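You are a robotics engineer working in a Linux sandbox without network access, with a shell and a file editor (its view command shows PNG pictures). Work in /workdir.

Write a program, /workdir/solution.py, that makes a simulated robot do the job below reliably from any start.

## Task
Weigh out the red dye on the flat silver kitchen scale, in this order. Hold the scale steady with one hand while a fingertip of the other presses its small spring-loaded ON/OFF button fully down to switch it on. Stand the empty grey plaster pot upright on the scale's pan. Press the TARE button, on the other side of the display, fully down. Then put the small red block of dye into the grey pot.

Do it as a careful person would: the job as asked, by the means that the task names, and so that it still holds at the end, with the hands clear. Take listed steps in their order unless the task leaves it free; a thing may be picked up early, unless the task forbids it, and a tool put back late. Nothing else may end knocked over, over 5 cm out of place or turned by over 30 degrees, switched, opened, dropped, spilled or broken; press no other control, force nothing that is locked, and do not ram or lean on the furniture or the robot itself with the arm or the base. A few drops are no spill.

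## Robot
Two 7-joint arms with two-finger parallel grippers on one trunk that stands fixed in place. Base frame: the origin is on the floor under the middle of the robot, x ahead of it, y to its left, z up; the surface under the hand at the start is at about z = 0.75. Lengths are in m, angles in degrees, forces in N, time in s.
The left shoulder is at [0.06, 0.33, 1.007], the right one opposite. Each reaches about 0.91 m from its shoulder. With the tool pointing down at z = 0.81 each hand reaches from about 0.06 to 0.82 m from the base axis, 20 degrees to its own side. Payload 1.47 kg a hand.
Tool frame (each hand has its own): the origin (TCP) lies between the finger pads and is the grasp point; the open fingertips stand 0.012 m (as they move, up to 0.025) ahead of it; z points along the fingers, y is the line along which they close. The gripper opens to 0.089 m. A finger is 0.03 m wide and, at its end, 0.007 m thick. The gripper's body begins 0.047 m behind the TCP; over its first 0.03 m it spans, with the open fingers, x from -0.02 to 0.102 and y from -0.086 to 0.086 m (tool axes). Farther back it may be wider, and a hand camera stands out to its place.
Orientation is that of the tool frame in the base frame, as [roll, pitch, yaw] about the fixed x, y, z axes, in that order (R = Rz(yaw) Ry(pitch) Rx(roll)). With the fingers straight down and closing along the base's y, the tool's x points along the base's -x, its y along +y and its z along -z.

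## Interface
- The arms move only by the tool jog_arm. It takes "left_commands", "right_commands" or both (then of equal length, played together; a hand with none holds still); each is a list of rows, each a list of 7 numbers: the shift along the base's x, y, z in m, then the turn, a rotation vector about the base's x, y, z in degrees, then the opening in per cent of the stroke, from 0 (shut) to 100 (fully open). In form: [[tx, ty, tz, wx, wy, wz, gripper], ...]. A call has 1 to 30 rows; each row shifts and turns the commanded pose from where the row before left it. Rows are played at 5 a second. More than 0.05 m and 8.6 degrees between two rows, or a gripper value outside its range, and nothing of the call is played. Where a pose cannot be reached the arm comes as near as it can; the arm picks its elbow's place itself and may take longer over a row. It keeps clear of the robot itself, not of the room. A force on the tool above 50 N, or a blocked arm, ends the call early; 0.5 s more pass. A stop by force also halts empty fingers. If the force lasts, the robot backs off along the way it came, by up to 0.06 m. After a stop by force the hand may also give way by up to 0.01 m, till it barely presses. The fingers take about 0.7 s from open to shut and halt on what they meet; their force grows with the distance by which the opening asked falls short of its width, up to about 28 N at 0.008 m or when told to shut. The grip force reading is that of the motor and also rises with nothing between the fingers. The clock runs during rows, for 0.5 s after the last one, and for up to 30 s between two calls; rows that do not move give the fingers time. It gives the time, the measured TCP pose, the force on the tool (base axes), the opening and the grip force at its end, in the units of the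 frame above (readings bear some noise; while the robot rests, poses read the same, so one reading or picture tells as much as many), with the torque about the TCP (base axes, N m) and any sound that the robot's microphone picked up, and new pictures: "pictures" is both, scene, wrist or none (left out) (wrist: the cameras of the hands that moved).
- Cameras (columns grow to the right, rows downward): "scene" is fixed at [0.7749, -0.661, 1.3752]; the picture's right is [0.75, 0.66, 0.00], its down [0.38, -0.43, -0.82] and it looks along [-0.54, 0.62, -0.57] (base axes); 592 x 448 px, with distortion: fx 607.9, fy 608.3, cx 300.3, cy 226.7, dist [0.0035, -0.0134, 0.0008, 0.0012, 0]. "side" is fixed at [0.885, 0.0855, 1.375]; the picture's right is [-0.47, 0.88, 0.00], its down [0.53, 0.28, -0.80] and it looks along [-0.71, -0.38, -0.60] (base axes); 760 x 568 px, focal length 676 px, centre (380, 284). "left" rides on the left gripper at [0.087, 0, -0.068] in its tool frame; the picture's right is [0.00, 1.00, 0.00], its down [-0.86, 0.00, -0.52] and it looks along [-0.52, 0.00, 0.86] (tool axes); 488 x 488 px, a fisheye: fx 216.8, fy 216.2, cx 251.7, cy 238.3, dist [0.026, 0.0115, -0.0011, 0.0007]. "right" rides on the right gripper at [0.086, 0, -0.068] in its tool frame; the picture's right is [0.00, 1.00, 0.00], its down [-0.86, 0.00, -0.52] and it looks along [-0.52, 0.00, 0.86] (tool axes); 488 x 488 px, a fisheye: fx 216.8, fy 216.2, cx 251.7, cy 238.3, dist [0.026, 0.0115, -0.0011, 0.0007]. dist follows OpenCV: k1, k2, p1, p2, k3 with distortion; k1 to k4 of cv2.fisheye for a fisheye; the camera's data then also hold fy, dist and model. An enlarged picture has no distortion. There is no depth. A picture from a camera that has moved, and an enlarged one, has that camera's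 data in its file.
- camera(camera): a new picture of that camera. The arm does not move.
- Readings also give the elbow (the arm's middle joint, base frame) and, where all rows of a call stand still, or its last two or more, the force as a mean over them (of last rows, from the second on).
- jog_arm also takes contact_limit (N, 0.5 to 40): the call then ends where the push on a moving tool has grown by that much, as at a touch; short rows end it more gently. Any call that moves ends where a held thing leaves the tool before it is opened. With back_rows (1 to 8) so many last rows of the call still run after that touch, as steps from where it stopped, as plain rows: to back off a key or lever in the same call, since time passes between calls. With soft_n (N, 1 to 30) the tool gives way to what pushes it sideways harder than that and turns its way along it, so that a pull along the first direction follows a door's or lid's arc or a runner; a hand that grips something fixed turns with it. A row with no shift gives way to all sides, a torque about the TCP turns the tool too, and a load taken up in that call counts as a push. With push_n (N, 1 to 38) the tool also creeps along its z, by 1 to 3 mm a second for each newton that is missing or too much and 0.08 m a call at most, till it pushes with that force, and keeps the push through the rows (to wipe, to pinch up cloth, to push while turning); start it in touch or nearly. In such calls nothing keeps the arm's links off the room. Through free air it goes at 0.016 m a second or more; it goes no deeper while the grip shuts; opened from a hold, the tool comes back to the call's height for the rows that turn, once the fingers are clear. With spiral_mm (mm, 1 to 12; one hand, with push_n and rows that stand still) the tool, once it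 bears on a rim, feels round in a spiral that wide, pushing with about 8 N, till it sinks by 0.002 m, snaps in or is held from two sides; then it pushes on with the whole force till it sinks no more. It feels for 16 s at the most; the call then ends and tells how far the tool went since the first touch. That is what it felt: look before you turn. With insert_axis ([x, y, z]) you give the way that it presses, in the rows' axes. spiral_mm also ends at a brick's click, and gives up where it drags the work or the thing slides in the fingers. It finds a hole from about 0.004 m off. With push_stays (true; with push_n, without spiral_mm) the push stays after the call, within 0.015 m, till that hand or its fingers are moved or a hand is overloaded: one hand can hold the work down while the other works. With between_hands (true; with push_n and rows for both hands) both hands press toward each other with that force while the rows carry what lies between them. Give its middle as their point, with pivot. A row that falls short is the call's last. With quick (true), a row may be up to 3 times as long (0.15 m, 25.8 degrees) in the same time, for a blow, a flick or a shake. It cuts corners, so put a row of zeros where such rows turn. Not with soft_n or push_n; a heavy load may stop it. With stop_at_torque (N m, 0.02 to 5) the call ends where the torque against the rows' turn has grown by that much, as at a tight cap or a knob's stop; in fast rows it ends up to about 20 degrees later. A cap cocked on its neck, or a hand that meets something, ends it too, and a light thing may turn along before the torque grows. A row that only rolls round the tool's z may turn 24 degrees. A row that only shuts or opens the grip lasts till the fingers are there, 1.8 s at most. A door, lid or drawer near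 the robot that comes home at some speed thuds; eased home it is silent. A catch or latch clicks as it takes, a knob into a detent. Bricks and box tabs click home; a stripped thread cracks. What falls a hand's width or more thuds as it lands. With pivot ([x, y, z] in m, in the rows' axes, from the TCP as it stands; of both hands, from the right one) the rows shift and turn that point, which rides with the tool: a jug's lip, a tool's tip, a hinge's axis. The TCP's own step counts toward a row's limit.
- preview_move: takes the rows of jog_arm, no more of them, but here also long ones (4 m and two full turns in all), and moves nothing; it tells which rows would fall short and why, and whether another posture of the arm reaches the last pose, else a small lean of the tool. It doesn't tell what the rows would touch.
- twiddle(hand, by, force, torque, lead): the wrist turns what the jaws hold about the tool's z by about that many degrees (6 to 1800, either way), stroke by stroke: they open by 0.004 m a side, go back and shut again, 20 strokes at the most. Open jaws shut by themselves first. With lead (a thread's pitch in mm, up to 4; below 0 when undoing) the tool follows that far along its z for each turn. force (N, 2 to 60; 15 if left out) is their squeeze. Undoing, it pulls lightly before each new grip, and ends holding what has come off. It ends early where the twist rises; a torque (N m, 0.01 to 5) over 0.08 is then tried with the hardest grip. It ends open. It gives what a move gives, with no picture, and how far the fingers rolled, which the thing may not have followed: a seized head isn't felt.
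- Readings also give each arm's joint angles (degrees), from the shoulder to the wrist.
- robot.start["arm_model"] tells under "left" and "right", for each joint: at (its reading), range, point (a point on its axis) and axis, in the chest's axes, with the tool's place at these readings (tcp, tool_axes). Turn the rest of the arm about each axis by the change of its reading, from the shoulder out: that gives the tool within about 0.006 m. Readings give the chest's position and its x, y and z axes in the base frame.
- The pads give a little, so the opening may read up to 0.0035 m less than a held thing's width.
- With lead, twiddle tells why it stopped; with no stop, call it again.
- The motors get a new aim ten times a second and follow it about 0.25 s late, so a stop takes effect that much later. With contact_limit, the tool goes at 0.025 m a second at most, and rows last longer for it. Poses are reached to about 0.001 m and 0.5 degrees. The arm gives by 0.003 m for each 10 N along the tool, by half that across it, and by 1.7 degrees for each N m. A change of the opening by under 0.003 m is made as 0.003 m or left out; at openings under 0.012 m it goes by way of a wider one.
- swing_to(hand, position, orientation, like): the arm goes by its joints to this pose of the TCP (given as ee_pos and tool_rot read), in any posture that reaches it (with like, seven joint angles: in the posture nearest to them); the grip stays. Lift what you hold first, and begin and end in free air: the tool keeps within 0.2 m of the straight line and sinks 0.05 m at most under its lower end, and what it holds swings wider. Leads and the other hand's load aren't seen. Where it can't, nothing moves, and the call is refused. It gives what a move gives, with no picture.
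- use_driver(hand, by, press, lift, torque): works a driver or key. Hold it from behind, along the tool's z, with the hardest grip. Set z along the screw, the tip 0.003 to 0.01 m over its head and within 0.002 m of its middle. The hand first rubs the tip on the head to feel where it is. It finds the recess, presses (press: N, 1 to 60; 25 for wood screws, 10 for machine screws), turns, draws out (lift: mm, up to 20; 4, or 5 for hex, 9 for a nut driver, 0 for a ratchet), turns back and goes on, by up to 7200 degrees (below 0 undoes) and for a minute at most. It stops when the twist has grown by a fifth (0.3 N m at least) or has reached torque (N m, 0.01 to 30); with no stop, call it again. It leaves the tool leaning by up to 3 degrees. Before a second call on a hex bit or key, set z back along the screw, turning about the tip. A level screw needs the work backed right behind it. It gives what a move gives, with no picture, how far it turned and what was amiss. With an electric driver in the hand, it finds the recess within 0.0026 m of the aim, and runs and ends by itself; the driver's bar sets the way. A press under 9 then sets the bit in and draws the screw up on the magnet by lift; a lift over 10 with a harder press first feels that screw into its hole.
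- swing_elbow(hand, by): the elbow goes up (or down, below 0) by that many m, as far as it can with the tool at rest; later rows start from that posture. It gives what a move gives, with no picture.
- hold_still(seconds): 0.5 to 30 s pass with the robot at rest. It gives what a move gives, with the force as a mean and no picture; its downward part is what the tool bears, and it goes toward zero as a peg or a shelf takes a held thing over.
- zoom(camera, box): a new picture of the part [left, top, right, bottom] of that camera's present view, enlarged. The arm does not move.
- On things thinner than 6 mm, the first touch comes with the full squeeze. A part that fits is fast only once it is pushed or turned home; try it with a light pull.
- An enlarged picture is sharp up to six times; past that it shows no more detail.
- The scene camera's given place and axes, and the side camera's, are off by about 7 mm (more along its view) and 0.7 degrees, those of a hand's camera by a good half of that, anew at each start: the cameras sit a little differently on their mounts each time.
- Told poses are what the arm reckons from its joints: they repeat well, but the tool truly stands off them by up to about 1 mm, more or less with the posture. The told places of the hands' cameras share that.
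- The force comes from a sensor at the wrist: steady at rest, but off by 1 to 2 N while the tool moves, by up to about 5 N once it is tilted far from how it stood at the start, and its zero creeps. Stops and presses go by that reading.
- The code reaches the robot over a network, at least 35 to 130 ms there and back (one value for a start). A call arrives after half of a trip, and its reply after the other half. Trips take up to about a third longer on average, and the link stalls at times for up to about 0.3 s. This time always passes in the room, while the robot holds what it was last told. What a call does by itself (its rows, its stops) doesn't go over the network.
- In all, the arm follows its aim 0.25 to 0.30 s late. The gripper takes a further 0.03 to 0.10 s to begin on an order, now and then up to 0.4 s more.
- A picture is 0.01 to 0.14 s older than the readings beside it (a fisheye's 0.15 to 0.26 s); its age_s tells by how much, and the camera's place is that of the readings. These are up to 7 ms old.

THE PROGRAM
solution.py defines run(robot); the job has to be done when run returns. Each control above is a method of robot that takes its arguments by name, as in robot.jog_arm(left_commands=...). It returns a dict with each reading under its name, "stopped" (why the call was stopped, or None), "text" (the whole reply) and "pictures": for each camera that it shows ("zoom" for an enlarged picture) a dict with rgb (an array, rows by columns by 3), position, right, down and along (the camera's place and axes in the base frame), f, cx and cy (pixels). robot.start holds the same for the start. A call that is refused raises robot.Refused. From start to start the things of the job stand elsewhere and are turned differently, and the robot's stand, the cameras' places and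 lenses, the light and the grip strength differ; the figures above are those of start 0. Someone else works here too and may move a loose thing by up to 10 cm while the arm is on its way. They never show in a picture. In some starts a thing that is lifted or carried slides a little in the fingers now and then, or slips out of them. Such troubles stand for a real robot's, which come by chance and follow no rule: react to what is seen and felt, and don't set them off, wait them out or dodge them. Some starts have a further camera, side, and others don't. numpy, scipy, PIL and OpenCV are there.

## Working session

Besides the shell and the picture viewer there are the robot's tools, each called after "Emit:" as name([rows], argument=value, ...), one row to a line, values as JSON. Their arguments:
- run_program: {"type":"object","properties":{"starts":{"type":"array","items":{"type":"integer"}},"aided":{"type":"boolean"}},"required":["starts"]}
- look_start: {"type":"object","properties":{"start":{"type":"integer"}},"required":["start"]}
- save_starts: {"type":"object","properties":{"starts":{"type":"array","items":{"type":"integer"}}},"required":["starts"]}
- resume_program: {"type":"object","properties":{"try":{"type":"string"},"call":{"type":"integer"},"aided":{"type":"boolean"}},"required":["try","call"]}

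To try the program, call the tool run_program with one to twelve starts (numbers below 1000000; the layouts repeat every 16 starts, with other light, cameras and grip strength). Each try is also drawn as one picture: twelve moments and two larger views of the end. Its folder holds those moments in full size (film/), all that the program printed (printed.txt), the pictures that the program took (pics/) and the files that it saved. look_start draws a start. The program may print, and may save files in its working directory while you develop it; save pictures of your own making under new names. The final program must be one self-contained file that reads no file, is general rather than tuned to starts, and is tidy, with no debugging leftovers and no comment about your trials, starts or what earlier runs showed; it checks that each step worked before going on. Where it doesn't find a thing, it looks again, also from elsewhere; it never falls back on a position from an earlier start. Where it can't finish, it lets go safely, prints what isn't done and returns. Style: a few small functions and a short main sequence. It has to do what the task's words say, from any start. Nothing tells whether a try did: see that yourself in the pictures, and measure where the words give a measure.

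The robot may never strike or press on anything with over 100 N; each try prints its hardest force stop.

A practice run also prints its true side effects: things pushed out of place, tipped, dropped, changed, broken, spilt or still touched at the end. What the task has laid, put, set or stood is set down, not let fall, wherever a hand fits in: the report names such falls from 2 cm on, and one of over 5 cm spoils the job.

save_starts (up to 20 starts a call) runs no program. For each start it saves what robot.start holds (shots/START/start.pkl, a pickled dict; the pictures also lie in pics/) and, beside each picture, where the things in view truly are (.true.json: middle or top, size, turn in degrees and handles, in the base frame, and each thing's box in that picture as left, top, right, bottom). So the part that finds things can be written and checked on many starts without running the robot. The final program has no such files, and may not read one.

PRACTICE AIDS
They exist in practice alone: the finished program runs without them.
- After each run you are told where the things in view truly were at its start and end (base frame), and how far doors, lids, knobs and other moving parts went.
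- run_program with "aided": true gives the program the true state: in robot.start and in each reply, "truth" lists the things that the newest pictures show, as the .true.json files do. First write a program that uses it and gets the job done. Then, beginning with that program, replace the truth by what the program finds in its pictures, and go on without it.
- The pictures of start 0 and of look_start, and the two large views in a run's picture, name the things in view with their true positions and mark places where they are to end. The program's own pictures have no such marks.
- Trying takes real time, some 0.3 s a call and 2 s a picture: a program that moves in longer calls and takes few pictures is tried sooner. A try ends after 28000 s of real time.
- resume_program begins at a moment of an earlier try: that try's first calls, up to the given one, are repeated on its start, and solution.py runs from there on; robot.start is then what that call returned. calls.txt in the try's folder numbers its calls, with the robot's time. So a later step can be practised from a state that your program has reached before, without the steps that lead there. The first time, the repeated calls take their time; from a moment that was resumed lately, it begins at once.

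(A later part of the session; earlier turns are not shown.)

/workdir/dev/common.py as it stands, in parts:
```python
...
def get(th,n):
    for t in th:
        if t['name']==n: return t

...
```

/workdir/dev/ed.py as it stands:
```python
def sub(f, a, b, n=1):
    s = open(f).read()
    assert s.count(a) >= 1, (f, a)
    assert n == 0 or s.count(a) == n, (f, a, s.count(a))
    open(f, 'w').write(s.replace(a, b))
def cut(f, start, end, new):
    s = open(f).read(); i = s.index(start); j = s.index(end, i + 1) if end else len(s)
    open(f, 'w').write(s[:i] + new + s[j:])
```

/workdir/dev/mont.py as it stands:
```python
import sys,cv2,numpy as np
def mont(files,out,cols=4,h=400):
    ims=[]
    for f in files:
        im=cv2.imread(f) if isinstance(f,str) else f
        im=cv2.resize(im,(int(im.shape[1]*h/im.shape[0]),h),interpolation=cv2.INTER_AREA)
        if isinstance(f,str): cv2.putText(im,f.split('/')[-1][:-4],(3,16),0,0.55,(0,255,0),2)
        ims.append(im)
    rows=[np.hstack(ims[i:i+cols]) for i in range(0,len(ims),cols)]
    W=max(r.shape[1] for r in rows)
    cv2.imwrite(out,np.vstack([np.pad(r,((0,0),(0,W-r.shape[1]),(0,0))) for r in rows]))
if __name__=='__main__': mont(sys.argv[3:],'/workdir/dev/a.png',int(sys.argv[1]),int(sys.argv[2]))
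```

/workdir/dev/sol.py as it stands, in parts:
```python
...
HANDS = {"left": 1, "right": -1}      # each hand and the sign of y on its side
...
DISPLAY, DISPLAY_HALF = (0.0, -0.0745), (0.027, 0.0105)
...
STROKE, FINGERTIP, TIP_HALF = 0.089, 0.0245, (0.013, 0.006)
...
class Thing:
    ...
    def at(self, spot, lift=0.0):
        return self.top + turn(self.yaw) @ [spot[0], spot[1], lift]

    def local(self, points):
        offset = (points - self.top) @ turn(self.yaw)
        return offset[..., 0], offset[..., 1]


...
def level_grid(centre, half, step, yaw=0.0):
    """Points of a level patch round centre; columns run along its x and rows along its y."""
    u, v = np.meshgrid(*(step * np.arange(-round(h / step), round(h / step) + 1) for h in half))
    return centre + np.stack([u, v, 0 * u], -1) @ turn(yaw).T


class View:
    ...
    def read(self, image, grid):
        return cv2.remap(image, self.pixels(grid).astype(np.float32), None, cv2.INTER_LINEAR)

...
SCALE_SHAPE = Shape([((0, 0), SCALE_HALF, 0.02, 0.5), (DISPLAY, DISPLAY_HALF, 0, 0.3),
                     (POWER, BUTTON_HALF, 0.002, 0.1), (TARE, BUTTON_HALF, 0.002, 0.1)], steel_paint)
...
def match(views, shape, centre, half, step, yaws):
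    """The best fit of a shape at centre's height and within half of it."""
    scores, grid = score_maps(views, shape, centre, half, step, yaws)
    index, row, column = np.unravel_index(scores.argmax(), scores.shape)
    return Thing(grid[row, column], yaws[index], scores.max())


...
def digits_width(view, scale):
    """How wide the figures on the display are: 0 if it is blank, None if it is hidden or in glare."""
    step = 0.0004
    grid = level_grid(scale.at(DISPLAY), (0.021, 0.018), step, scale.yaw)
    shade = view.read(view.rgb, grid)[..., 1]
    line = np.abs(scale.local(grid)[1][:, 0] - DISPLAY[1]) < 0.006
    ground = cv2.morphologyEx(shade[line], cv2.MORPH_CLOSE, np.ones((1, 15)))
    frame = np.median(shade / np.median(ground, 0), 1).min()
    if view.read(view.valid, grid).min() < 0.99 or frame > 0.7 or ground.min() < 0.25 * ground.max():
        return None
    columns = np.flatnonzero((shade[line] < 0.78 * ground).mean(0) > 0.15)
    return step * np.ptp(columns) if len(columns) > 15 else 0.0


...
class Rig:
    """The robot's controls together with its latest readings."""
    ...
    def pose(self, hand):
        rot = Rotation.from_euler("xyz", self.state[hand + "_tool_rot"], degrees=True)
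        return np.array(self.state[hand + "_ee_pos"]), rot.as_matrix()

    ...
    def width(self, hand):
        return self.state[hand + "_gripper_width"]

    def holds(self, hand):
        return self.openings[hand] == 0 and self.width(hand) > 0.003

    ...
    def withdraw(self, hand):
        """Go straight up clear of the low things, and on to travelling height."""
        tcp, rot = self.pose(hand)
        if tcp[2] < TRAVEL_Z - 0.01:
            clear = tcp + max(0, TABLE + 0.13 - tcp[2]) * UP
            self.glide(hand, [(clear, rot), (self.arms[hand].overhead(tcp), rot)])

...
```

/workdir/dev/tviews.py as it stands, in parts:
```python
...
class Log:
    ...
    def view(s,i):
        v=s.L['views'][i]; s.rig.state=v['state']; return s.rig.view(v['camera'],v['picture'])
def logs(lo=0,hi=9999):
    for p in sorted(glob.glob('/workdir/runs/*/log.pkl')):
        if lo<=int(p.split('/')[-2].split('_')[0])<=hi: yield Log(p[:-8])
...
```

Emit:
run_program(starts=[14,51,53,57,16,20], aided=true)

```text
start 14: the program ran to its end; ended at 173 s after 86 calls; force stops 0; side effects: none; picture: runs/013_start14/film.png
truly, at the start (base frame, m): kitchen scale middle [0.319, 0.048, 0.759], turned 66.0 degrees; scale power button middle [0.368, -0.027, 0.769], slid to -0.0 (shut 0.0, open 0.001); candle pot middle [0.427, -0.183, 0.777], turned 63.0 degrees; scale pan top [0.308, 0.053, 0.768], turned 66.0 degrees; tare button middle [0.407, 0.063, 0.769], slid to -0.0 (shut 0.0, open 0.001); block of candle dye middle [0.298, -0.395, 0.758], turned 155.0 degrees; cork middle [0.389, 0.219, 0.965], turned -36.0 degrees; cork middle [0.451, 0.214, 0.966], turned -35.0 degrees; cork middle [0.384, 0.297, 0.963], turned -1.0 degrees;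 cork middle [0.47, 0.334, 0.968], turned -15.0 degrees; oil bottle middle [0.389, 0.219, 0.856], turned -36.0 degrees; oil bottle middle [0.451, 0.214, 0.857], turned -35.0 degrees; cork middle [0.383, 0.374, 0.964], turned -16.0 degrees; confetti paper cup middle [0.468, -0.448, 0.784], turned -39.0 degrees; oil bottle middle [0.384, 0.297, 0.855], turned -1.0 degrees; red-taped note spike middle [0.573, -0.254, 0.866], turned -37.0 degrees
truly, at the end (base frame, m): kitchen scale middle [0.319, 0.048, 0.759], turned 66.0 degrees; scale power button middle [0.368, -0.027, 0.769], slid to -0.0 (shut 0.0, open 0.001); candle pot middle [0.306, 0.053, 0.795], turned 63.0 degrees; scale pan top [0.308, 0.053, 0.768], turned 66.0 degrees; tare button middle [0.407, 0.063, 0.769], slid to -0.0 (shut 0.0, open 0.001); block of candle dye middle [0.308, 0.053, 0.784], turned 155.0 degrees; cork middle [0.39, 0.512, 0.963], turned -52.0 degrees; cork middle [0.383, 0.374, 0.964], turned -16.0 degrees; cork middle [0.47, 0.334, 0.968], turned -15.0 degrees; cork middle [0.384, 0.297, 0.963], turned -1.0 degrees; cork middle [0.389, 0.219, 0.965], turned -36.0 degrees; cork middle [0.451, 0.214, 0.966], turned -35.0 degrees; oil bottle middle [0.39, 0.512, 0.855], turned -52.0 degrees; oil bottle middle [0.383, 0.374, 0.856], turned -16.0 degrees; oil bottle middle [0.47, 0.334, 0.858], turned -15.0 degrees; oil bottle middle [0.384, 0.297, 0.855], turned -1.0 degrees
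truly, parts that move: scale power button slides from 0 (shut) to 1 (open) mm: -0 at the start, -0 to 1 on the way, -0 at the end; tare button slides from 0 (shut) to 1 (open) mm: -0 at the start, -0 to 1 on the way, -0 at the end; pliers handle turns from 0 (shut) to 7 (open) degrees: -0 at the start, -0 to -0 on the way, -0 at the end

start 51: the program ran to its end; ended at 177 s after 88 calls; force stops 0; side effects: none; picture: runs/013_start51/film.png
truly, at the start (base frame, m): kitchen scale middle [0.327, 0.091, 0.759], turned 173.0 degrees; scale power button middle [0.384, 0.159, 0.769], slid to -0.0 (shut 0.0, open 0.001); candle pot middle [0.453, -0.12, 0.777], turned -93.0 degrees; scale pan top [0.326, 0.079, 0.768], turned 173.0 degrees; tare button middle [0.287, 0.171, 0.769], slid to -0.0 (shut 0.0, open 0.001); block of candle dye middle [0.213, -0.093, 0.758], turned 103.0 degrees; cork middle [0.451, 0.264, 0.966], turned -35.0 degrees; cork middle [0.389, 0.269, 0.965], turned -36.0 degrees; cork middle [0.384, 0.347, 0.963], turned -1.0 degrees; cork middle [0.47, 0.384, 0.968], turned -15.0 degrees; oil bottle middle [0.451, 0.264, 0.857], turned -35.0 degrees; oil bottle middle [0.389, 0.269, 0.856], turned -36.0 degrees; cork middle [0.383, 0.424, 0.964], turned -16.0 degrees; oil bottle middle [0.384, 0.347, 0.855], turned -1.0 degrees; oil bottle middle [0.47, 0.384, 0.858], turned -15.0 degrees; note spike middle [0.509, 0.152, 0.865], turned -28.0 degrees
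truly, at the end (base frame, m): kitchen scale middle [0.327, 0.091, 0.759], turned 173.0 degrees; scale power button middle [0.384, 0.159, 0.769], slid to -0.0 (shut 0.0, open 0.001); candle pot middle [0.328, 0.081, 0.795], turned -97.0 degrees; scale pan top [0.326, 0.079, 0.768], turned 173.0 degrees; tare button middle [0.287, 0.171, 0.769], slid to -0.0 (shut 0.0, open 0.001); block of candle dye middle [0.328, 0.081, 0.784], turned 103.0 degrees; cork middle [0.47, 0.384, 0.968], turned -15.0 degrees; cork middle [0.384, 0.347, 0.963], turned -1.0 degrees; cork middle [0.389, 0.269, 0.965], turned -36.0 degrees; cork middle [0.451, 0.264, 0.966], turned -35.0 degrees; oil bottle middle [0.383, 0.424, 0.856], turned -16.0 degrees; oil bottle middle [0.47, 0.384, 0.858], turned -15.0 degrees; oil bottle middle [0.384, 0.347, 0.855], turned -1.0 degrees; oil bottle middle [0.389, 0.269, 0.856], turned -36.0 degrees; oil bottle middle [0.451, 0.264, 0.857], turned -35.0 degrees; confetti paper cup middle [0.468, -0.398, 0.784], turned -39.0 degrees
truly, parts that move: scale power button slides from 0 (shut) to 1 (open) mm: -0 at the start, -0 to 1 on the way, -0 at the end; tare button slides from 0 (shut) to 1 (open) mm: -0 at the start, -0 to 1 on the way, -0 at the end; pliers handle turns from 0 (shut) to 7 (open) degrees: -0 at the start, -0 to -0 on the way, -0 at the end

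start 53: the program ran to its end; ended at 206 s after 104 calls; force stops 0; side effects: none; picture: runs/013_start53/film.png
truly, at the start (base frame, m): kitchen scale middle [0.387, 0.063, 0.759], turned -172.0 degrees; scale power button middle [0.426, 0.144, 0.769], slid to -0.0 (shut 0.0, open 0.001); candle pot middle [0.334, -0.262, 0.777], turned -66.0 degrees; scale pan top [0.389, 0.051, 0.768], turned -172.0 degrees; tare button middle [0.329, 0.131, 0.769], slid to -0.0 (shut 0.0, open 0.001); block of candle dye middle [0.282, -0.095, 0.758], turned 61.0 degrees; cork middle [0.389, 0.269, 0.965], turned -36.0 degrees; cork middle [0.451, 0.264, 0.966], turned -35.0 degrees; cork middle [0.384, 0.347, 0.963], turned -1.0 degrees; cork middle [0.47, 0.384, 0.968], turned -15.0 degrees; oil bottle middle [0.389, 0.269, 0.856], turned -36.0 degrees; oil bottle middle [0.451, 0.264, 0.857], turned -35.0 degrees; confetti paper cup middle [0.468, -0.398, 0.784], turned -39.0 degrees; cork middle [0.383, 0.424, 0.964], turned -16.0 degrees; red-taped note spike middle [0.573, -0.204, 0.866], turned -37.0 degrees; oil bottle middle [0.384, 0.347, 0.855], turned -1.0 degrees
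truly, at the end (base frame, m): kitchen scale middle [0.388, 0.011, 0.759], turned -171.0 degrees; scale power button middle [0.424, 0.093, 0.769], slid to -0.0 (shut 0.0, open 0.001); candle pot middle [0.39, 0.0, 0.795], turned -64.0 degrees; scale pan top [0.39, -0.001, 0.768], turned -171.0 degrees; tare button middle [0.328, 0.077, 0.769], slid to -0.0 (shut 0.0, open 0.001); block of candle dye middle [0.387, 0.002, 0.784], turned 62.0 degrees; cork middle [0.383, 0.424, 0.964], turned -16.0 degrees; cork middle [0.47, 0.384, 0.968], turned -15.0 degrees; cork middle [0.384, 0.347, 0.963], turned -1.0 degrees; cork middle [0.39, 0.562, 0.963], turned -52.0 degrees; cork middle [0.389, 0.269, 0.965], turned -36.0 degrees; cork middle [0.451, 0.264, 0.966], turned -35.0 degrees; oil bottle middle [0.383, 0.424, 0.856], turned -16.0 degrees; oil bottle middle [0.47, 0.384, 0.858], turned -15.0 degrees; oil bottle middle [0.384, 0.347, 0.855], turned -1.0 degrees; oil bottle middle [0.39, 0.562, 0.855], turned -52.0 degrees
truly, parts that move: scale power button slides from 0 (shut) to 1 (open) mm: -0 at the start, -0 to 1 on the way, -0 at the end; tare button slides from 0 (shut) to 1 (open) mm: -0 at the start, -0 to 1 on the way, -0 at the end; pliers handle turns from 0 (shut) to 7 (open) degrees: -0 at the start, -0 to -0 on the way, -0 at the end
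STEP switch the scale on False

start 57: the program ran to its end; ended at 179 s after 91 calls; force stops 0; side effects: none; picture: runs/013_start57/film.png
truly, at the start (base frame, m): kitchen scale middle [0.387, 0.063, 0.759], turned -172.0 degrees; scale power button middle [0.426, 0.144, 0.769], slid to -0.0 (shut 0.0, open 0.001); candle pot middle [0.303, -0.303, 0.777], turned 13.0 degrees; scale pan top [0.389, 0.051, 0.768], turned -172.0 degrees; tare button middle [0.329, 0.131, 0.769], slid to -0.0 (shut 0.0, open 0.001); block of candle dye middle [0.423, -0.11, 0.758], turned 89.0 degrees; cork middle [0.389, 0.269, 0.965], turned -36.0 degrees; cork middle [0.451, 0.264, 0.966], turned -35.0 degrees; cork middle [0.384, 0.347, 0.963], turned -1.0 degrees; oil bottle middle [0.389, 0.269, 0.856], turned -36.0 degrees; oil bottle middle [0.451, 0.264, 0.857], turned -35.0 degrees; cork middle [0.47, 0.384, 0.968], turned -15.0 degrees; confetti paper cup middle [0.468, -0.398, 0.784], turned -39.0 degrees; red-taped note spike middle [0.573, -0.204, 0.866], turned -37.0 degrees; note spike middle [0.509, 0.152, 0.865], turned -28.0 degrees; cork middle [0.383, 0.424, 0.964], turned -16.0 degrees
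truly, at the end (base frame, m): kitchen scale middle [0.387, 0.063, 0.759], turned -172.0 degrees; scale power button middle [0.426, 0.144, 0.769], slid to -0.0 (shut 0.0, open 0.001); candle pot middle [0.388, 0.054, 0.795], turned 39.0 degrees; scale pan top [0.389, 0.051, 0.768], turned -172.0 degrees; tare button middle [0.329, 0.131, 0.769], slid to -0.0 (shut 0.0, open 0.001); block of candle dye middle [0.385, 0.058, 0.784], turned 88.0 degrees; cork middle [0.383, 0.424, 0.964], turned -16.0 degrees; cork middle [0.47, 0.384, 0.968], turned -15.0 degrees; cork middle [0.384, 0.347, 0.963], turned -1.0 degrees; cork middle [0.39, 0.562, 0.963], turned -52.0 degrees; cork middle [0.389, 0.269, 0.965], turned -36.0 degrees; cork middle [0.451, 0.264, 0.966], turned -35.0 degrees; oil bottle middle [0.383, 0.424, 0.856], turned -16.0 degrees; oil bottle middle [0.47, 0.384, 0.858], turned -15.0 degrees; oil bottle middle [0.384, 0.347, 0.855], turned -1.0 degrees; oil bottle middle [0.39, 0.562, 0.855], turned -52.0 degrees
truly, parts that move: scale power button slides from 0 (shut) to 1 (open) mm: -0 at the start, -0 to 1 on the way, -0 at the end; tare button slides from 0 (shut) to 1 (open) mm: -0 at the start, -0 to 1 on the way, -0 at the end; pliers handle turns from 0 (shut) to 7 (open) degrees: -0 at the start, -0 to -0 on the way, -0 at the end

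start 16: the program ran to its end; ended at 165 s after 85 calls; force stops 0; side effects: none; picture: runs/013_start16/film.png
truly, at the start (base frame, m): kitchen scale middle [0.424, -0.103, 0.759], turned -178.0 degrees; scale power button middle [0.471, -0.027, 0.769], slid to -0.0 (shut 0.0, open 0.001); candle pot middle [0.262, -0.328, 0.777], turned 54.0 degrees; scale pan top [0.424, -0.115, 0.768], turned -178.0 degrees; tare button middle [0.373, -0.03, 0.769], slid to -0.0 (shut 0.0, open 0.001); block of candle dye middle [0.28, -0.082, 0.758], turned -111.0 degrees; cork middle [0.45, 0.214, 0.966], turned -35.0 degrees; cork middle [0.389, 0.219, 0.965], turned -36.0 degrees; confetti paper cup middle [0.468, -0.448, 0.784], turned -39.0 degrees; cork middle [0.384, 0.297, 0.963], turned -1.0 degrees; oil bottle middle [0.45, 0.214, 0.857], turned -35.0 degrees; cork middle [0.47, 0.334, 0.968], turned -15.0 degrees; oil bottle middle [0.389, 0.219, 0.856], turned -36.0 degrees; note spike middle [0.509, 0.102, 0.865], turned -28.0 degrees; leaflet middle [0.351, -0.537, 0.75], its own corners [[0.272, -0.639, 0.75], [0.42, -0.646, 0.75], [0.43, -0.436, 0.75], [0.282, -0.429, 0.751]], 100% lying open; red-taped note spike middle [0.573, -0.254, 0.866], turned -37.0 degrees
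truly, at the end (base frame, m): kitchen scale middle [0.424, -0.103, 0.759], turned -178.0 degrees; scale power button middle [0.471, -0.027, 0.769], slid to -0.0 (shut 0.0, open 0.001); candle pot middle [0.426, -0.111, 0.795], turned 56.0 degrees; scale pan top [0.424, -0.115, 0.768], turned -178.0 degrees; tare button middle [0.373, -0.03, 0.769], slid to -0.0 (shut 0.0, open 0.001); block of candle dye middle [0.425, -0.106, 0.784], turned -109.0 degrees; cork middle [0.389, 0.512, 0.963], turned -52.0 degrees; cork middle [0.383, 0.374, 0.964], turned -16.0 degrees; cork middle [0.47, 0.334, 0.968], turned -15.0 degrees; cork middle [0.384, 0.297, 0.963], turned -1.0 degrees; cork middle [0.389, 0.219, 0.965], turned -36.0 degrees; cork middle [0.45, 0.214, 0.966], turned -35.0 degrees; oil bottle middle [0.389, 0.512, 0.855], turned -52.0 degrees; oil bottle middle [0.383, 0.374, 0.856], turned -16.0 degrees; oil bottle middle [0.47, 0.334, 0.858], turned -15.0 degrees; oil bottle middle [0.384, 0.297, 0.855], turned -1.0 degrees
truly, parts that move: scale power button slides from 0 (shut) to 1 (open) mm: -0 at the start, -0 to 1 on the way, -0 at the end; tare button slides from 0 (shut) to 1 (open) mm: -0 at the start, -0 to 1 on the way, -0 at the end; pliers handle turns from 0 (shut) to 7 (open) degrees: -0 at the start, -0 to -0 on the way, -0 at the end

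start 20: the program ran to its end; ended at 177 s after 90 calls; force stops 0; side effects: none; picture: runs/013_start20/film.png
truly, at the start (base frame, m): kitchen scale middle [0.302, 0.085, 0.759], turned 55.0 degrees; scale power button middle [0.335, 0.002, 0.769], slid to -0.0 (shut 0.0, open 0.001); candle pot middle [0.25, -0.159, 0.777], turned -117.0 degrees; scale pan top [0.292, 0.092, 0.768], turned 55.0 degrees; tare button middle [0.391, 0.083, 0.769], slid to -0.0 (shut 0.0, open 0.001); block of candle dye middle [0.32, -0.316, 0.758], turned -91.0 degrees; cork middle [0.389, 0.269, 0.965], turned -36.0 degrees; cork middle [0.451, 0.264, 0.966], turned -35.0 degrees; cork middle [0.384, 0.347, 0.963], turned -1.0 degrees; red-taped note spike middle [0.573, -0.204, 0.866], turned -37.0 degrees; confetti paper cup middle [0.468, -0.398, 0.784], turned -39.0 degrees; oil bottle middle [0.389, 0.269, 0.856], turned -36.0 degrees; oil bottle middle [0.451, 0.264, 0.857], turned -35.0 degrees; cork middle [0.47, 0.384, 0.968], turned -15.0 degrees; note spike middle [0.509, 0.152, 0.865], turned -28.0 degrees; cork middle [0.383, 0.424, 0.964], turned -16.0 degrees
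truly, at the end (base frame, m): kitchen scale middle [0.302, 0.085, 0.759], turned 55.0 degrees; scale power button middle [0.336, 0.002, 0.769], slid to -0.0 (shut 0.0, open 0.001); candle pot middle [0.292, 0.091, 0.795], turned -112.0 degrees; scale pan top [0.292, 0.092, 0.768], turned 55.0 degrees; tare button middle [0.391, 0.083, 0.769], slid to -0.0 (shut 0.0, open 0.001); block of candle dye middle [0.293, 0.095, 0.784], turned -90.0 degrees; cork middle [0.383, 0.424, 0.964], turned -16.0 degrees; cork middle [0.47, 0.384, 0.968], turned -15.0 degrees; cork middle [0.384, 0.347, 0.963], turned -1.0 degrees; cork middle [0.39, 0.562, 0.963], turned -52.0 degrees; cork middle [0.389, 0.269, 0.965], turned -36.0 degrees; cork middle [0.451, 0.264, 0.966], turned -35.0 degrees; oil bottle middle [0.383, 0.424, 0.856], turned -16.0 degrees; oil bottle middle [0.47, 0.384, 0.858], turned -15.0 degrees; oil bottle middle [0.384, 0.347, 0.855], turned -1.0 degrees; oil bottle middle [0.39, 0.562, 0.855], turned -52.0 degrees
truly, parts that move: scale power button slides from 0 (shut) to 1 (open) mm: -0 at the start, -0 to 1 on the way, -0 at the end; tare button slides from 0 (shut) to 1 (open) mm: -0 at the start, -0 to 1 on the way, -0 at the end; pliers handle turns from 0 (shut) to 7 (open) degrees: -0 at the start, -0 to -0 on the way, -0 at the end
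```

```bash
cd /workdir; for d in runs/013*; do echo $d; grep -h "push<\|DISPLAY\|RED\|PLAN hold\|PLAN press\|PLAN tare" $d/log.txt | sed -E 's/\[(-?[0-9]+, ){6}-?[0-9]+\]//' | cut -c1-170; done
```

```text
runs/013_start14
PLAN hold left cost 0.00 lean 0 tcp [0.2261 0.0898 0.7885] q  
PLAN press right cost 0.00 lean 0 tcp [ 0.3676 -0.0271  0.7945] q  (7.7s)
    58.0 push<hold_down<switch_on l [0.2237, 0.0917, 0.7884] F [-1.3, 1.9, 5.8] w 0.0    otherF [0.3, 0.1, -0.2] 
    72.2 push<press<switch_on r [0.3677, -0.0258, 0.7937] F [-1.0, -1.1, 4.7] w 0.0  HEARD click  otherF [-1.7, 2.8, 7.1] 
    74.6 push<press<switch_on r [0.3677, -0.0258, 0.7937] F [-3.6, -3.5, 11.9] w 0.0    otherF [-1.8, 2.8, 8.5] 
DISPLAY 17 left 0.024 fit 0.91
PLAN tare right cost 0.09 lean 0 tcp [0.406  0.0625 0.7945] q  (2.4s)
    131.0 push<press<tare r [0.4078, 0.0644, 0.794] F [-0.9, -1.5, 4.6] w 0.0  HEARD click  otherF [-0.1, -0.6, 0.1] 
    133.3 push<press<tare r [0.4078, 0.0645, 0.7939] F [-3.6, -5.0, 12.4] w 0.0    otherF [-0.4, -0.4, 0.1] 
DISPLAY 27 right 0.0244 fit 0.82
RED 32 0.0009069999999999999
runs/013_start16
PLAN hold right cost 0.00 lean 0 tcp [ 0.4337 -0.2014  0.7885] q  
PLAN press left cost 0.14 lean 0 tcp [ 0.4709 -0.0243  0.7945] q  (7.5s)
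    54.7 push<hold_down<switch_on r [0.434, -0.2036, 0.789] F [-2.7, -1.3, 7.1] w 0.0    otherF [0.2, -0.2, 0.0] 
    69.2 push<press<switch_on l [0.4719, -0.0262, 0.7924] F [-1.7, 2.2, 5.4] w 0.0  HEARD click  otherF [-2.5, -1.3, 6.9] 
    71.6 push<press<switch_on l [0.4719, -0.0263, 0.7924] F [-4.1, 4.2, 11.4] w 0.0    otherF [-2.2, -1.2, 6.8] 
DISPLAY 17 right 0.024 fit 1.03
PLAN tare right cost 0.00 lean 0 tcp [ 0.3714 -0.0278  0.7945] q  (1.9s)
    123.7 push<press<tare r [0.3722, -0.0288, 0.7929] F [-0.8, -1.3, 5.4] w 0.0  HEARD click  otherF [0.0, 0.0, -0.4] 
    126.1 push<press<tare r [0.3722, -0.0288, 0.7929] F [-3.0, -3.6, 12.1] w 0.0    otherF [-0.2, 0.2, -0.4] 
DISPLAY 27 right 0.0236 fit 0.86
RED 32 0.000901
runs/013_start20
PLAN hold left cost 0.19 lean 8 tcp [0.1902 0.0944 0.7901] q  
PLAN press right cost 0.00 lean 0 tcp [0.3359 0.0002 0.7945] q  (8.4s)
    59.2 push<hold_down<switch_on l [0.1887, 0.0934, 0.7905] F [-1.0, 2.4, 6.9] w 0.0    otherF [0.3, 0.2, -0.2] 
    72.3 push<press<switch_on r [0.3354, 0.0025, 0.7925] F [-0.6, -1.2, 5.0] w 0.0  HEARD click  otherF [-0.9, 2.4, 6.6] 
    74.7 push<press<switch_on r [0.3354, 0.0025, 0.7924] F [-3.0, -4.0, 12.2] w 0.0    otherF [-0.5, 2.5, 6.6] 
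DISPLAY 17 left 0.0 fit 0.80
DISPLAY 19 scene 0.0244 fit 1.03
PLAN tare left cost 0.02 lean 0 tcp [0.3921 0.0829 0.7945] q  (2.5s)
    131.2 push<press<tare l [0.3931, 0.0836, 0.7926] F [0.0, -0.5, 4.8] w 0.0  HEARD click  otherF [0.0, 0.2, 0.4] 
    133.6 push<press<tare l [0.3931, 0.0836, 0.7925] F [-2.4, 1.3, 11.5] w 0.0    otherF [-0.1, 0.2, 0.5] 
DISPLAY 29 left 0.024 fit 0.86
RED 34 0.001029
runs/013_start51
PLAN hold right cost 0.00 lean 0 tcp [ 0.3148 -0.0035  0.7885] q  
PLAN press left cost 0.68 lean 16 tcp [0.3821 0.1627 0.7971] q  (7.8s)
    61.6 push<hold_down<switch_on r [0.3138, -0.0033, 0.7884] F [-2.8, -3.1, 7.3] w 0.0    otherF [0.0, 0.1, 0.1] 
    74.3 push<press<switch_on l [0.3813, 0.1655, 0.7958] F [-2.5, 0.8, 5.7] w 0.0  HEARD click  otherF [-2.3, -3.0, 7.1] 
    76.8 push<press<switch_on l [0.3812, 0.1656, 0.7957] F [-4.1, 0.8, 12.5] w 0.0    otherF [-2.3, -2.8, 7.0] 
DISPLAY 17 right 0.024 fit 0.86
PLAN tare right cost 0.17 lean 0 tcp [0.2889 0.1714 0.7945] q  (2.7s)
    131.4 push<press<tare r [0.2873, 0.1717, 0.7926] F [-0.6, -1.7, 4.7] w 0.0  HEARD click  otherF [-0.1, 0.0, -0.2] 
    133.9 push<press<tare r [0.2873, 0.1718, 0.7926] F [-2.4, -5.6, 12.2] w 0.0    otherF [-0.1, 0.1, -0.3] 
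DISPLAY 27 right 0.0236 fit 0.91
RED 32 0.000944
runs/013_start53
PLAN hold right cost 0.05 lean 0 tcp [ 0.4587 -0.0225  0.7885] q  
PLAN press left cost 0.84 lean 16 tcp [0.425  0.1486 0.7971] q  (6.5s)
    55.2 push<hold_down<switch_on r [0.4634, -0.0258, 0.7914] F [-2.4, -1.9, 6.3] w 0.0    otherF [0.1, -0.1, -0.1] 
PLAN hold right cost 0.00 lean 0 tcp [ 0.4049 -0.0839  0.7885] q  
PLAN press left cost 0.12 lean 0 tcp [0.4236 0.0934 0.7945] q  (7.3s)
    95.5 push<hold_down<switch_on r [0.4117, -0.0895, 0.7868] F [-2.0, -2.3, 7.1] w 0.0    otherF [0.0, 0.1, 0.0] 
    107.5 push<press<switch_on l [0.4226, 0.0919, 0.7933] F [-1.1, 1.1, 5.5] w 0.0  HEARD click  otherF [-1.8, -2.2, 6.9] 
    109.9 push<press<switch_on l [0.4226, 0.0919, 0.7933] F [-3.9, 3.0, 12.2] w 0.0    otherF [-1.6, -2.2, 6.7] 
DISPLAY 19 right 0.024 fit 0.98
PLAN tare left cost 0.00 lean 0 tcp [0.3254 0.0764 0.7945] q  (1.6s)
    163.6 push<press<tare l [0.326, 0.0751, 0.7931] F [-0.3, 1.0, 3.0] w 0.0  HEARD click  otherF [0.0, -0.1, -0.1] 
    166.0 push<press<tare l [0.326, 0.075, 0.7931] F [-3.5, 4.3, 13.1] w 0.0    otherF [0.0, -0.2, -0.1] 
DISPLAY 33 left 0.024 fit 0.76
RED 38 0.000848
runs/013_start57
PLAN hold right cost 0.08 lean 0 tcp [ 0.459  -0.033   0.7885] q  
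PLAN press left cost 1.11 lean 16 tcp [0.4324 0.1464 0.7971] q  (5.9s)
    58.3 push<hold_down<switch_on r [0.4621, -0.0329, 0.7881] F [-2.4, -2.5, 6.7] w 0.0    otherF [0.1, 0.0, -0.1] 
    73.0 push<press<switch_on l [0.4296, 0.1497, 0.796] F [-1.8, 0.6, 4.8] w 0.0  HEARD click  otherF [-2.3, -2.5, 6.4] 
    75.5 push<press<switch_on l [0.4297, 0.1498, 0.7959] F [-5.5, 1.6, 12.1] w 0.0    otherF [-1.9, -2.4, 6.2] 
DISPLAY 17 right 0.0236 fit 0.82
PLAN tare left cost 0.00 lean 0 tcp [0.3308 0.1325 0.7945] q  (1.6s)
    134.2 push<press<tare l [0.3253, 0.1317, 0.7926] F [-0.4, 0.4, 3.3] w 0.0  HEARD click  otherF [0.1, -0.2, -0.2] 
    136.7 push<press<tare l [0.3253, 0.1316, 0.7925] F [-3.2, 2.4, 11.2] w 0.0    otherF [0.1, -0.3, -0.1] 
DISPLAY 31 left 0.024 fit 0.87
RED 36 0.00089
```

View /workdir/runs/013_start57/film.png

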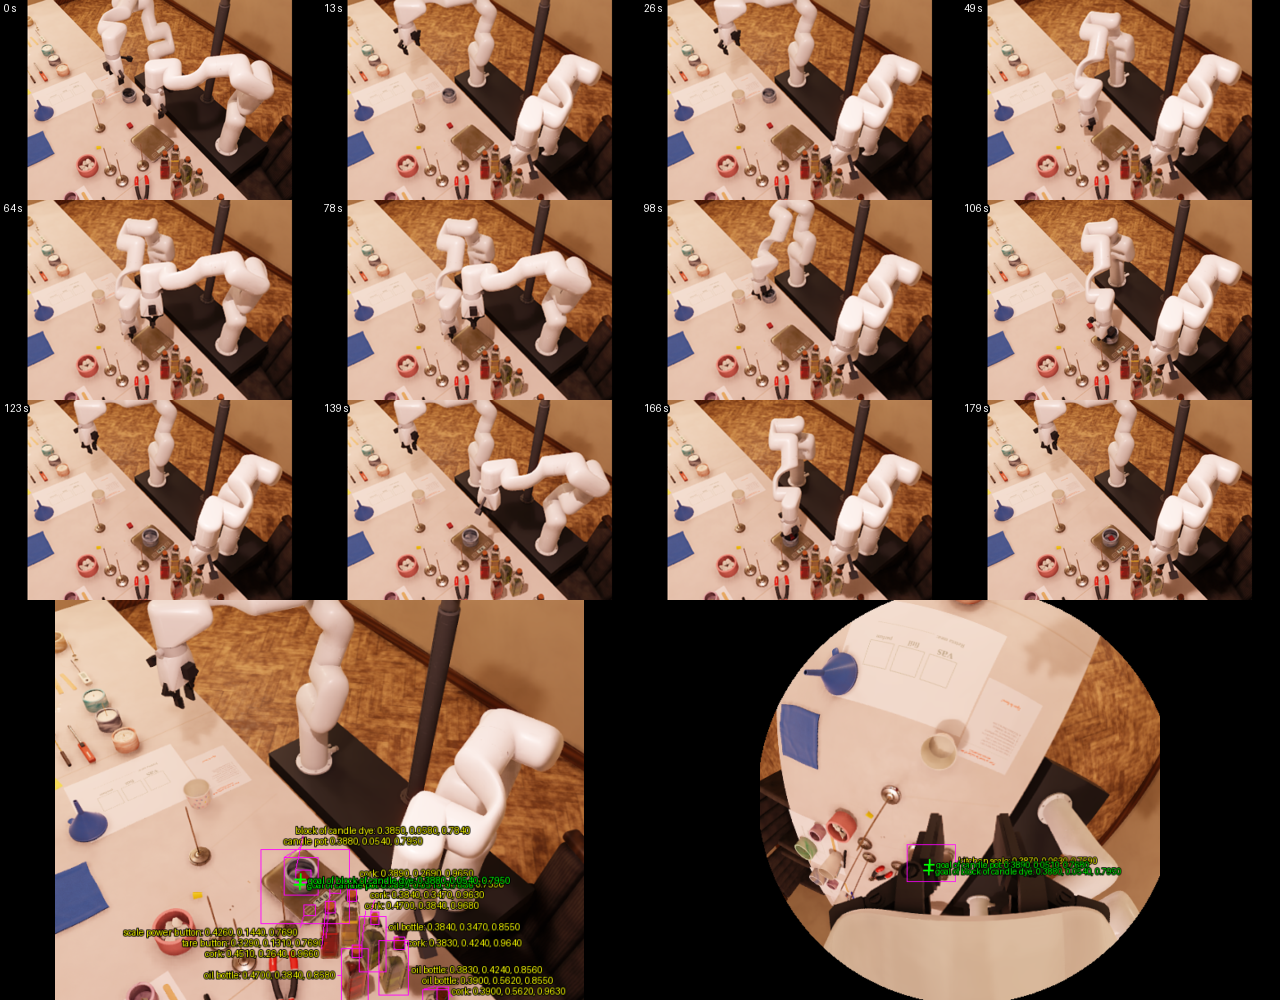

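```bash
cd /workdir/dev; cat v1.py; cat t10.py; python3 v1.py 2 450 013_start20:17,19
```

```text
from tviews import *
from mont import mont
import sys
ims=[]
for a in sys.argv[3:]:
    p,idx=a.split(':'); L=Log('/workdir/runs/'+p)
    for i in idx.split(','):
        im=L.L['views'][int(i)]['picture']['rgb'][:,:,::-1].copy(); cv2.putText(im,p+':'+i,(3,16),0,0.55,(0,255,0),2); ims.append(im)
mont(ims,'a.png',int(sys.argv[1]),int(sys.argv[2]))
from tviews import *
from mont import mont
import sys
ims=[]
for L in logs(int(sys.argv[1]),int(sys.argv[2])):
    for i,v in enumerate(L.L['views']):
        p=v['picture']
        if not ((v['camera'] in HANDS and p.get('model')!='fisheye') or p['f']>900): continue
        t=v['truth']['kitchen scale']; V=L.view(i)
        f=match([V],SCALE_SHAPE,np.array([*t['centre'][:2],0.768]),(0.025,0.025),0.001,t['yaw']+np.arange(-2,3))
        gr=level_grid(f.at(DISPLAY),(0.04,0.02),0.0004,f.yaw)
        im=V.read(p['rgb'],gr)[::-1,:,::-1].copy(); cv2.putText(im,'%s %s'%(digits_width(V,f) and round(digits_width(V,f),4),v['camera'][:2]),(2,12),0,0.45,(0,255,0),1)
        cv2.rectangle(im,(100-67,50-26),(100+67,50+26),(255,0,0),1); ims.append(im)
mont(ims,'a.png',6,108)
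```

View /workdir/dev/a.png

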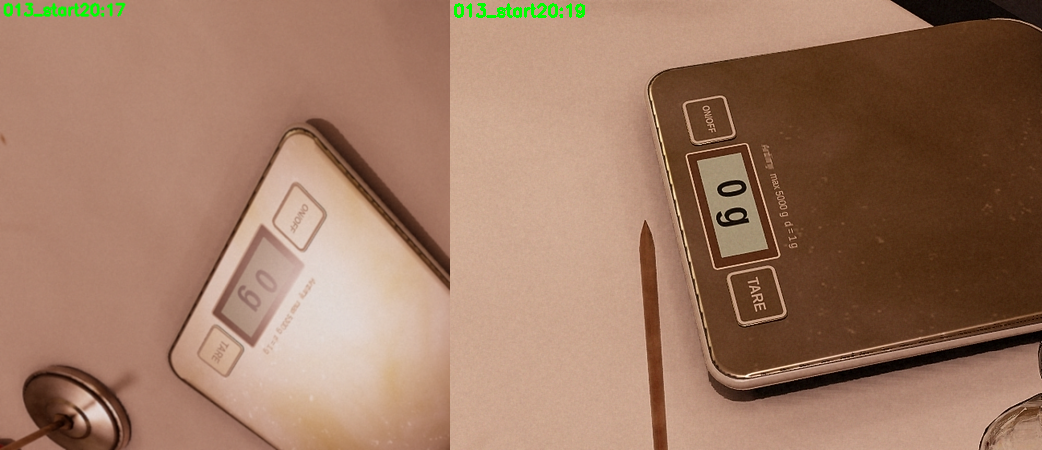

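```bash
cd /workdir/dev; cat tviews.py; cat > t14.py <<'EOF'
from tviews import *
import sys
R=[]
for L in logs(int(sys.argv[1]),int(sys.argv[2])):
    for i,v in enumerate(L.L['views']):
        p=v['picture']
        if not ((v['camera'] in HANDS and p.get('model')!='fisheye') or p['f']>900): continue
        t=v['truth']['kitchen scale']; V=L.view(i)
        f=match([V],SCALE_SHAPE,np.array([*t['centre'][:2],0.768]),(0.025,0.025),0.001,t['yaw']+np.arange(-2,3))
        grid = level_grid(f.at(DISPLAY), (0.021, 0.018), 0.0004, f.yaw)
        shade = V.read(V.rgb, grid)[..., 1]
        line = np.abs(f.local(grid)[1][:, 0] - DISPLAY[1]) < 0.006
        ground = cv2.morphologyEx(shade[line], cv2.MORPH_CLOSE, np.ones((1, 15)))
        frame = np.median(shade / np.median(ground, 0), 1).min()
        R.append((round(float(frame),2), round(float(np.percentile(shade[line]/ground,5)),2), round(float(f.score),2), digits_width(V,f), v['camera']))
for r in sorted(R,key=lambda r:r[0])[-25:]: print(r)
print(len(R), sorted(R,key=lambda r:r[0])[:3])
EOF
python3 t14.py 7 14
```

```text
from common import load,get
import numpy as np, sol, pickle, glob, time, types
from sol import *
np.set_printoptions(precision=3,suppress=True,linewidth=200)
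def mkrig(d): return Rig(types.SimpleNamespace(start=d))
def start_views(d,side=False,rig=None):
    rig=rig or mkrig(d)
    return {c:rig.view(c,p) for c,p in d['pictures'].items() if side or c!='side'}
def tr(s):
    th=[t for k in (s%16,s%16+16,s%16+32) for t in load(k)[1]]
    return [get(th,n) for n in('kitchen scale','candle pot','block of candle dye')]
def true_things(s):
    return {n:Thing(np.array([*t['centre'][:2],t['foot_top_z'][1]]),t['yaw']) for n,t in zip(FOOTPRINTS,tr(s))}
def talls(s):
    th=[t for k in range(s%16,76,16) for t in load(k)[1]]
    return np.unique([t['centre'][:2] for t in th if 'spike' in t['name'] or t['name'] in('cork','oil bottle')],axis=0)
def hmap(C,marks=(),k=3):
    im=cv2.applyColorMap(np.uint8(C.heights/0.24*255),cv2.COLORMAP_JET); im=cv2.resize(im,None,fx=k,fy=k,interpolation=cv2.INTER_NEAREST)
    for m in marks:
        u=((np.array(m[:2])-C.grid[0,0,:2])/C.CELL+0.5)*k; cv2.circle(im,(int(u[0]),int(u[1])),2,(255,255,255),-1)
    return im
class Log:
        s.L=pickle.load(open(path+'/log.pkl','rb')); s.rig=mkrig(s.L['start']); s.start=int(path.rstrip('/').split('start')[-1]); s.name=path.rstrip('/').split('/')[-1]
    def view(s,i):
        v=s.L['views'][i]; s.rig.state=v['state']; return s.rig.view(v['camera'],v['picture'])
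def logs(lo=0,hi=9999):
    for p in sorted(glob.glob('/workdir/runs/*/log.pkl')):
        if lo<=int(p.split('/')[-2].split('_')[0])<=hi: yield Log(p[:-8])
def rs(r): return "%s %.2f lean %.0f q %s" % (r.hand, r.cost, np.degrees(np.arccos(min(1, -r.rot[2, 2]))), np.degrees(r.postures[0]).round().astype(int).tolist())
(0.36, 0.25, 0.71, np.float64(0.0236), 'right')
(0.36, 0.35, 0.86, np.float64(0.024), 'right')
(0.36, 0.27, 0.91, np.float64(0.0236), 'left')
(0.36, 0.13, 0.74, np.float64(0.024), 'left')
(0.37, 0.23, 0.89, np.float64(0.024), 'right')
(0.37, 0.37, 0.91, np.float64(0.0236), 'left')
(0.37, 0.36, 0.91, np.float64(0.024), 'left')
(0.37, 0.34, 0.91, np.float64(0.0236), 'right')
(0.38, 0.33, 0.89, np.float64(0.024), 'right')
(0.38, 0.28, 0.86, np.float64(0.0236), 'left')
(0.38, 0.23, 1.05, np.float64(0.024), 'right')
(0.38, 0.26, 0.76, np.float64(0.0236), 'left')
(0.39, 0.26, 0.82, np.float64(0.024), 'left')
(0.4, 0.12, 1.06, np.float64(0.0236), 'right')
(0.4, 0.55, 1.1, np.float64(0.024), 'left')
(0.4, 0.26, 0.8, np.float64(0.024), 'left')
(0.4, 0.34, 0.86, np.float64(0.0236), 'right')
(0.41, 0.45, 0.85, np.float64(0.0236), 'right')
(0.41, 0.46, 1.16, np.float64(0.0244), 'left')
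(0.42, 0.4, 0.89, np.float64(0.0236), 'right')
(0.43, 0.17, 0.97, np.float64(0.024), 'right')
(0.48, 0.54, 1.0, np.float64(0.0236), 'right')
(0.48, 0.63, 1.1, np.float64(0.024), 'left')
(0.62, 0.82, 0.8, 0.0, 'left')
(0.83, 0.93, 0.84, None, 'left')
65 [(0.26, 0.16, 0.82, np.float64(0.0236), 'left'), (0.29, 0.1, 0.95, np.float64(0.024), 'right'), (0.29, 0.1, 1.03, np.float64(0.0244), 'scene')]
```

```bash
cd /workdir/dev; cat > /tmp/e3.py <<'EOF'
from ed import *
sub('p3_find.py', 'frame > 0.7', 'frame > 0.55')
sub('p3_find.py', '0.78 * ground', '0.8 * ground')
EOF
PYTHONPATH=. python3 /tmp/e3.py
cat > faults.py <<'EOF'


# ======== own fault injection, to exercise the recovery paths (not part of the final program)
_F = {}
_jog = Rig.jog
def _faulty_jog(self, hand, steps, **options):
    if not _F:
        rng = np.random.default_rng(int(1e4 * abs(sum(self.robot.start["left_ee_pos"]) + self.robot.start["pictures"]["scene"]["f"])))
        _F.update(pot=int(rng.integers(5, 32)), block=int(rng.integers(5, 34)), skip=int(rng.integers(0, 4)), presses=0)
        print("STOP faults", _F)
    if self.holds(hand) and np.abs(steps).max() > 0:
        name = "pot" if self.width(hand) < 0.02 else "block"
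        k = _F[name]
        _F[name] -= len(steps)
        if 0 <= k < len(steps):
            _F[name] = 10 ** 6
            _jog(self, hand, steps[:k + 1], **options)
            w = self.width(hand)
            self.state = self.robot.jog_arm(**{hand + "_commands": [[*map(float, steps[k]), 100 * (w + 0.008) / STROKE], [0] * 6 + [100 * (w + 0.008) / STROKE], [0] * 7, [0] * 7]})
            print("STOP own slip of", name, "at", self.pose(hand)[0], "width then", self.width(hand))
            return self.holds(hand) and _jog(self, hand, steps[k + 1:], **options)
    return _jog(self, hand, steps, **options)
Rig.jog = _faulty_jog
_press = press
def press(rig, hand, pose):
    _F["presses"] += 1
    if _F["presses"] == _F["skip"]:
        print("STOP own skipped press")
        rig.withdraw(hand); return True
    return _press(rig, hand, pose)
EOF
cat > build.sh <<'EOF'
#!/bin/bash
cd /workdir/dev; cat p[0-9]_*.py > sol.py
if [ "$1" = final ]; then cp sol.py ../solution.py; elif [ "$1" = faults ]; then cat sol.py debug.py faults.py > ../solution.py; else cat sol.py debug.py > ../solution.py; fi
EOF
./build.sh faults
```

```text
(no output)
```

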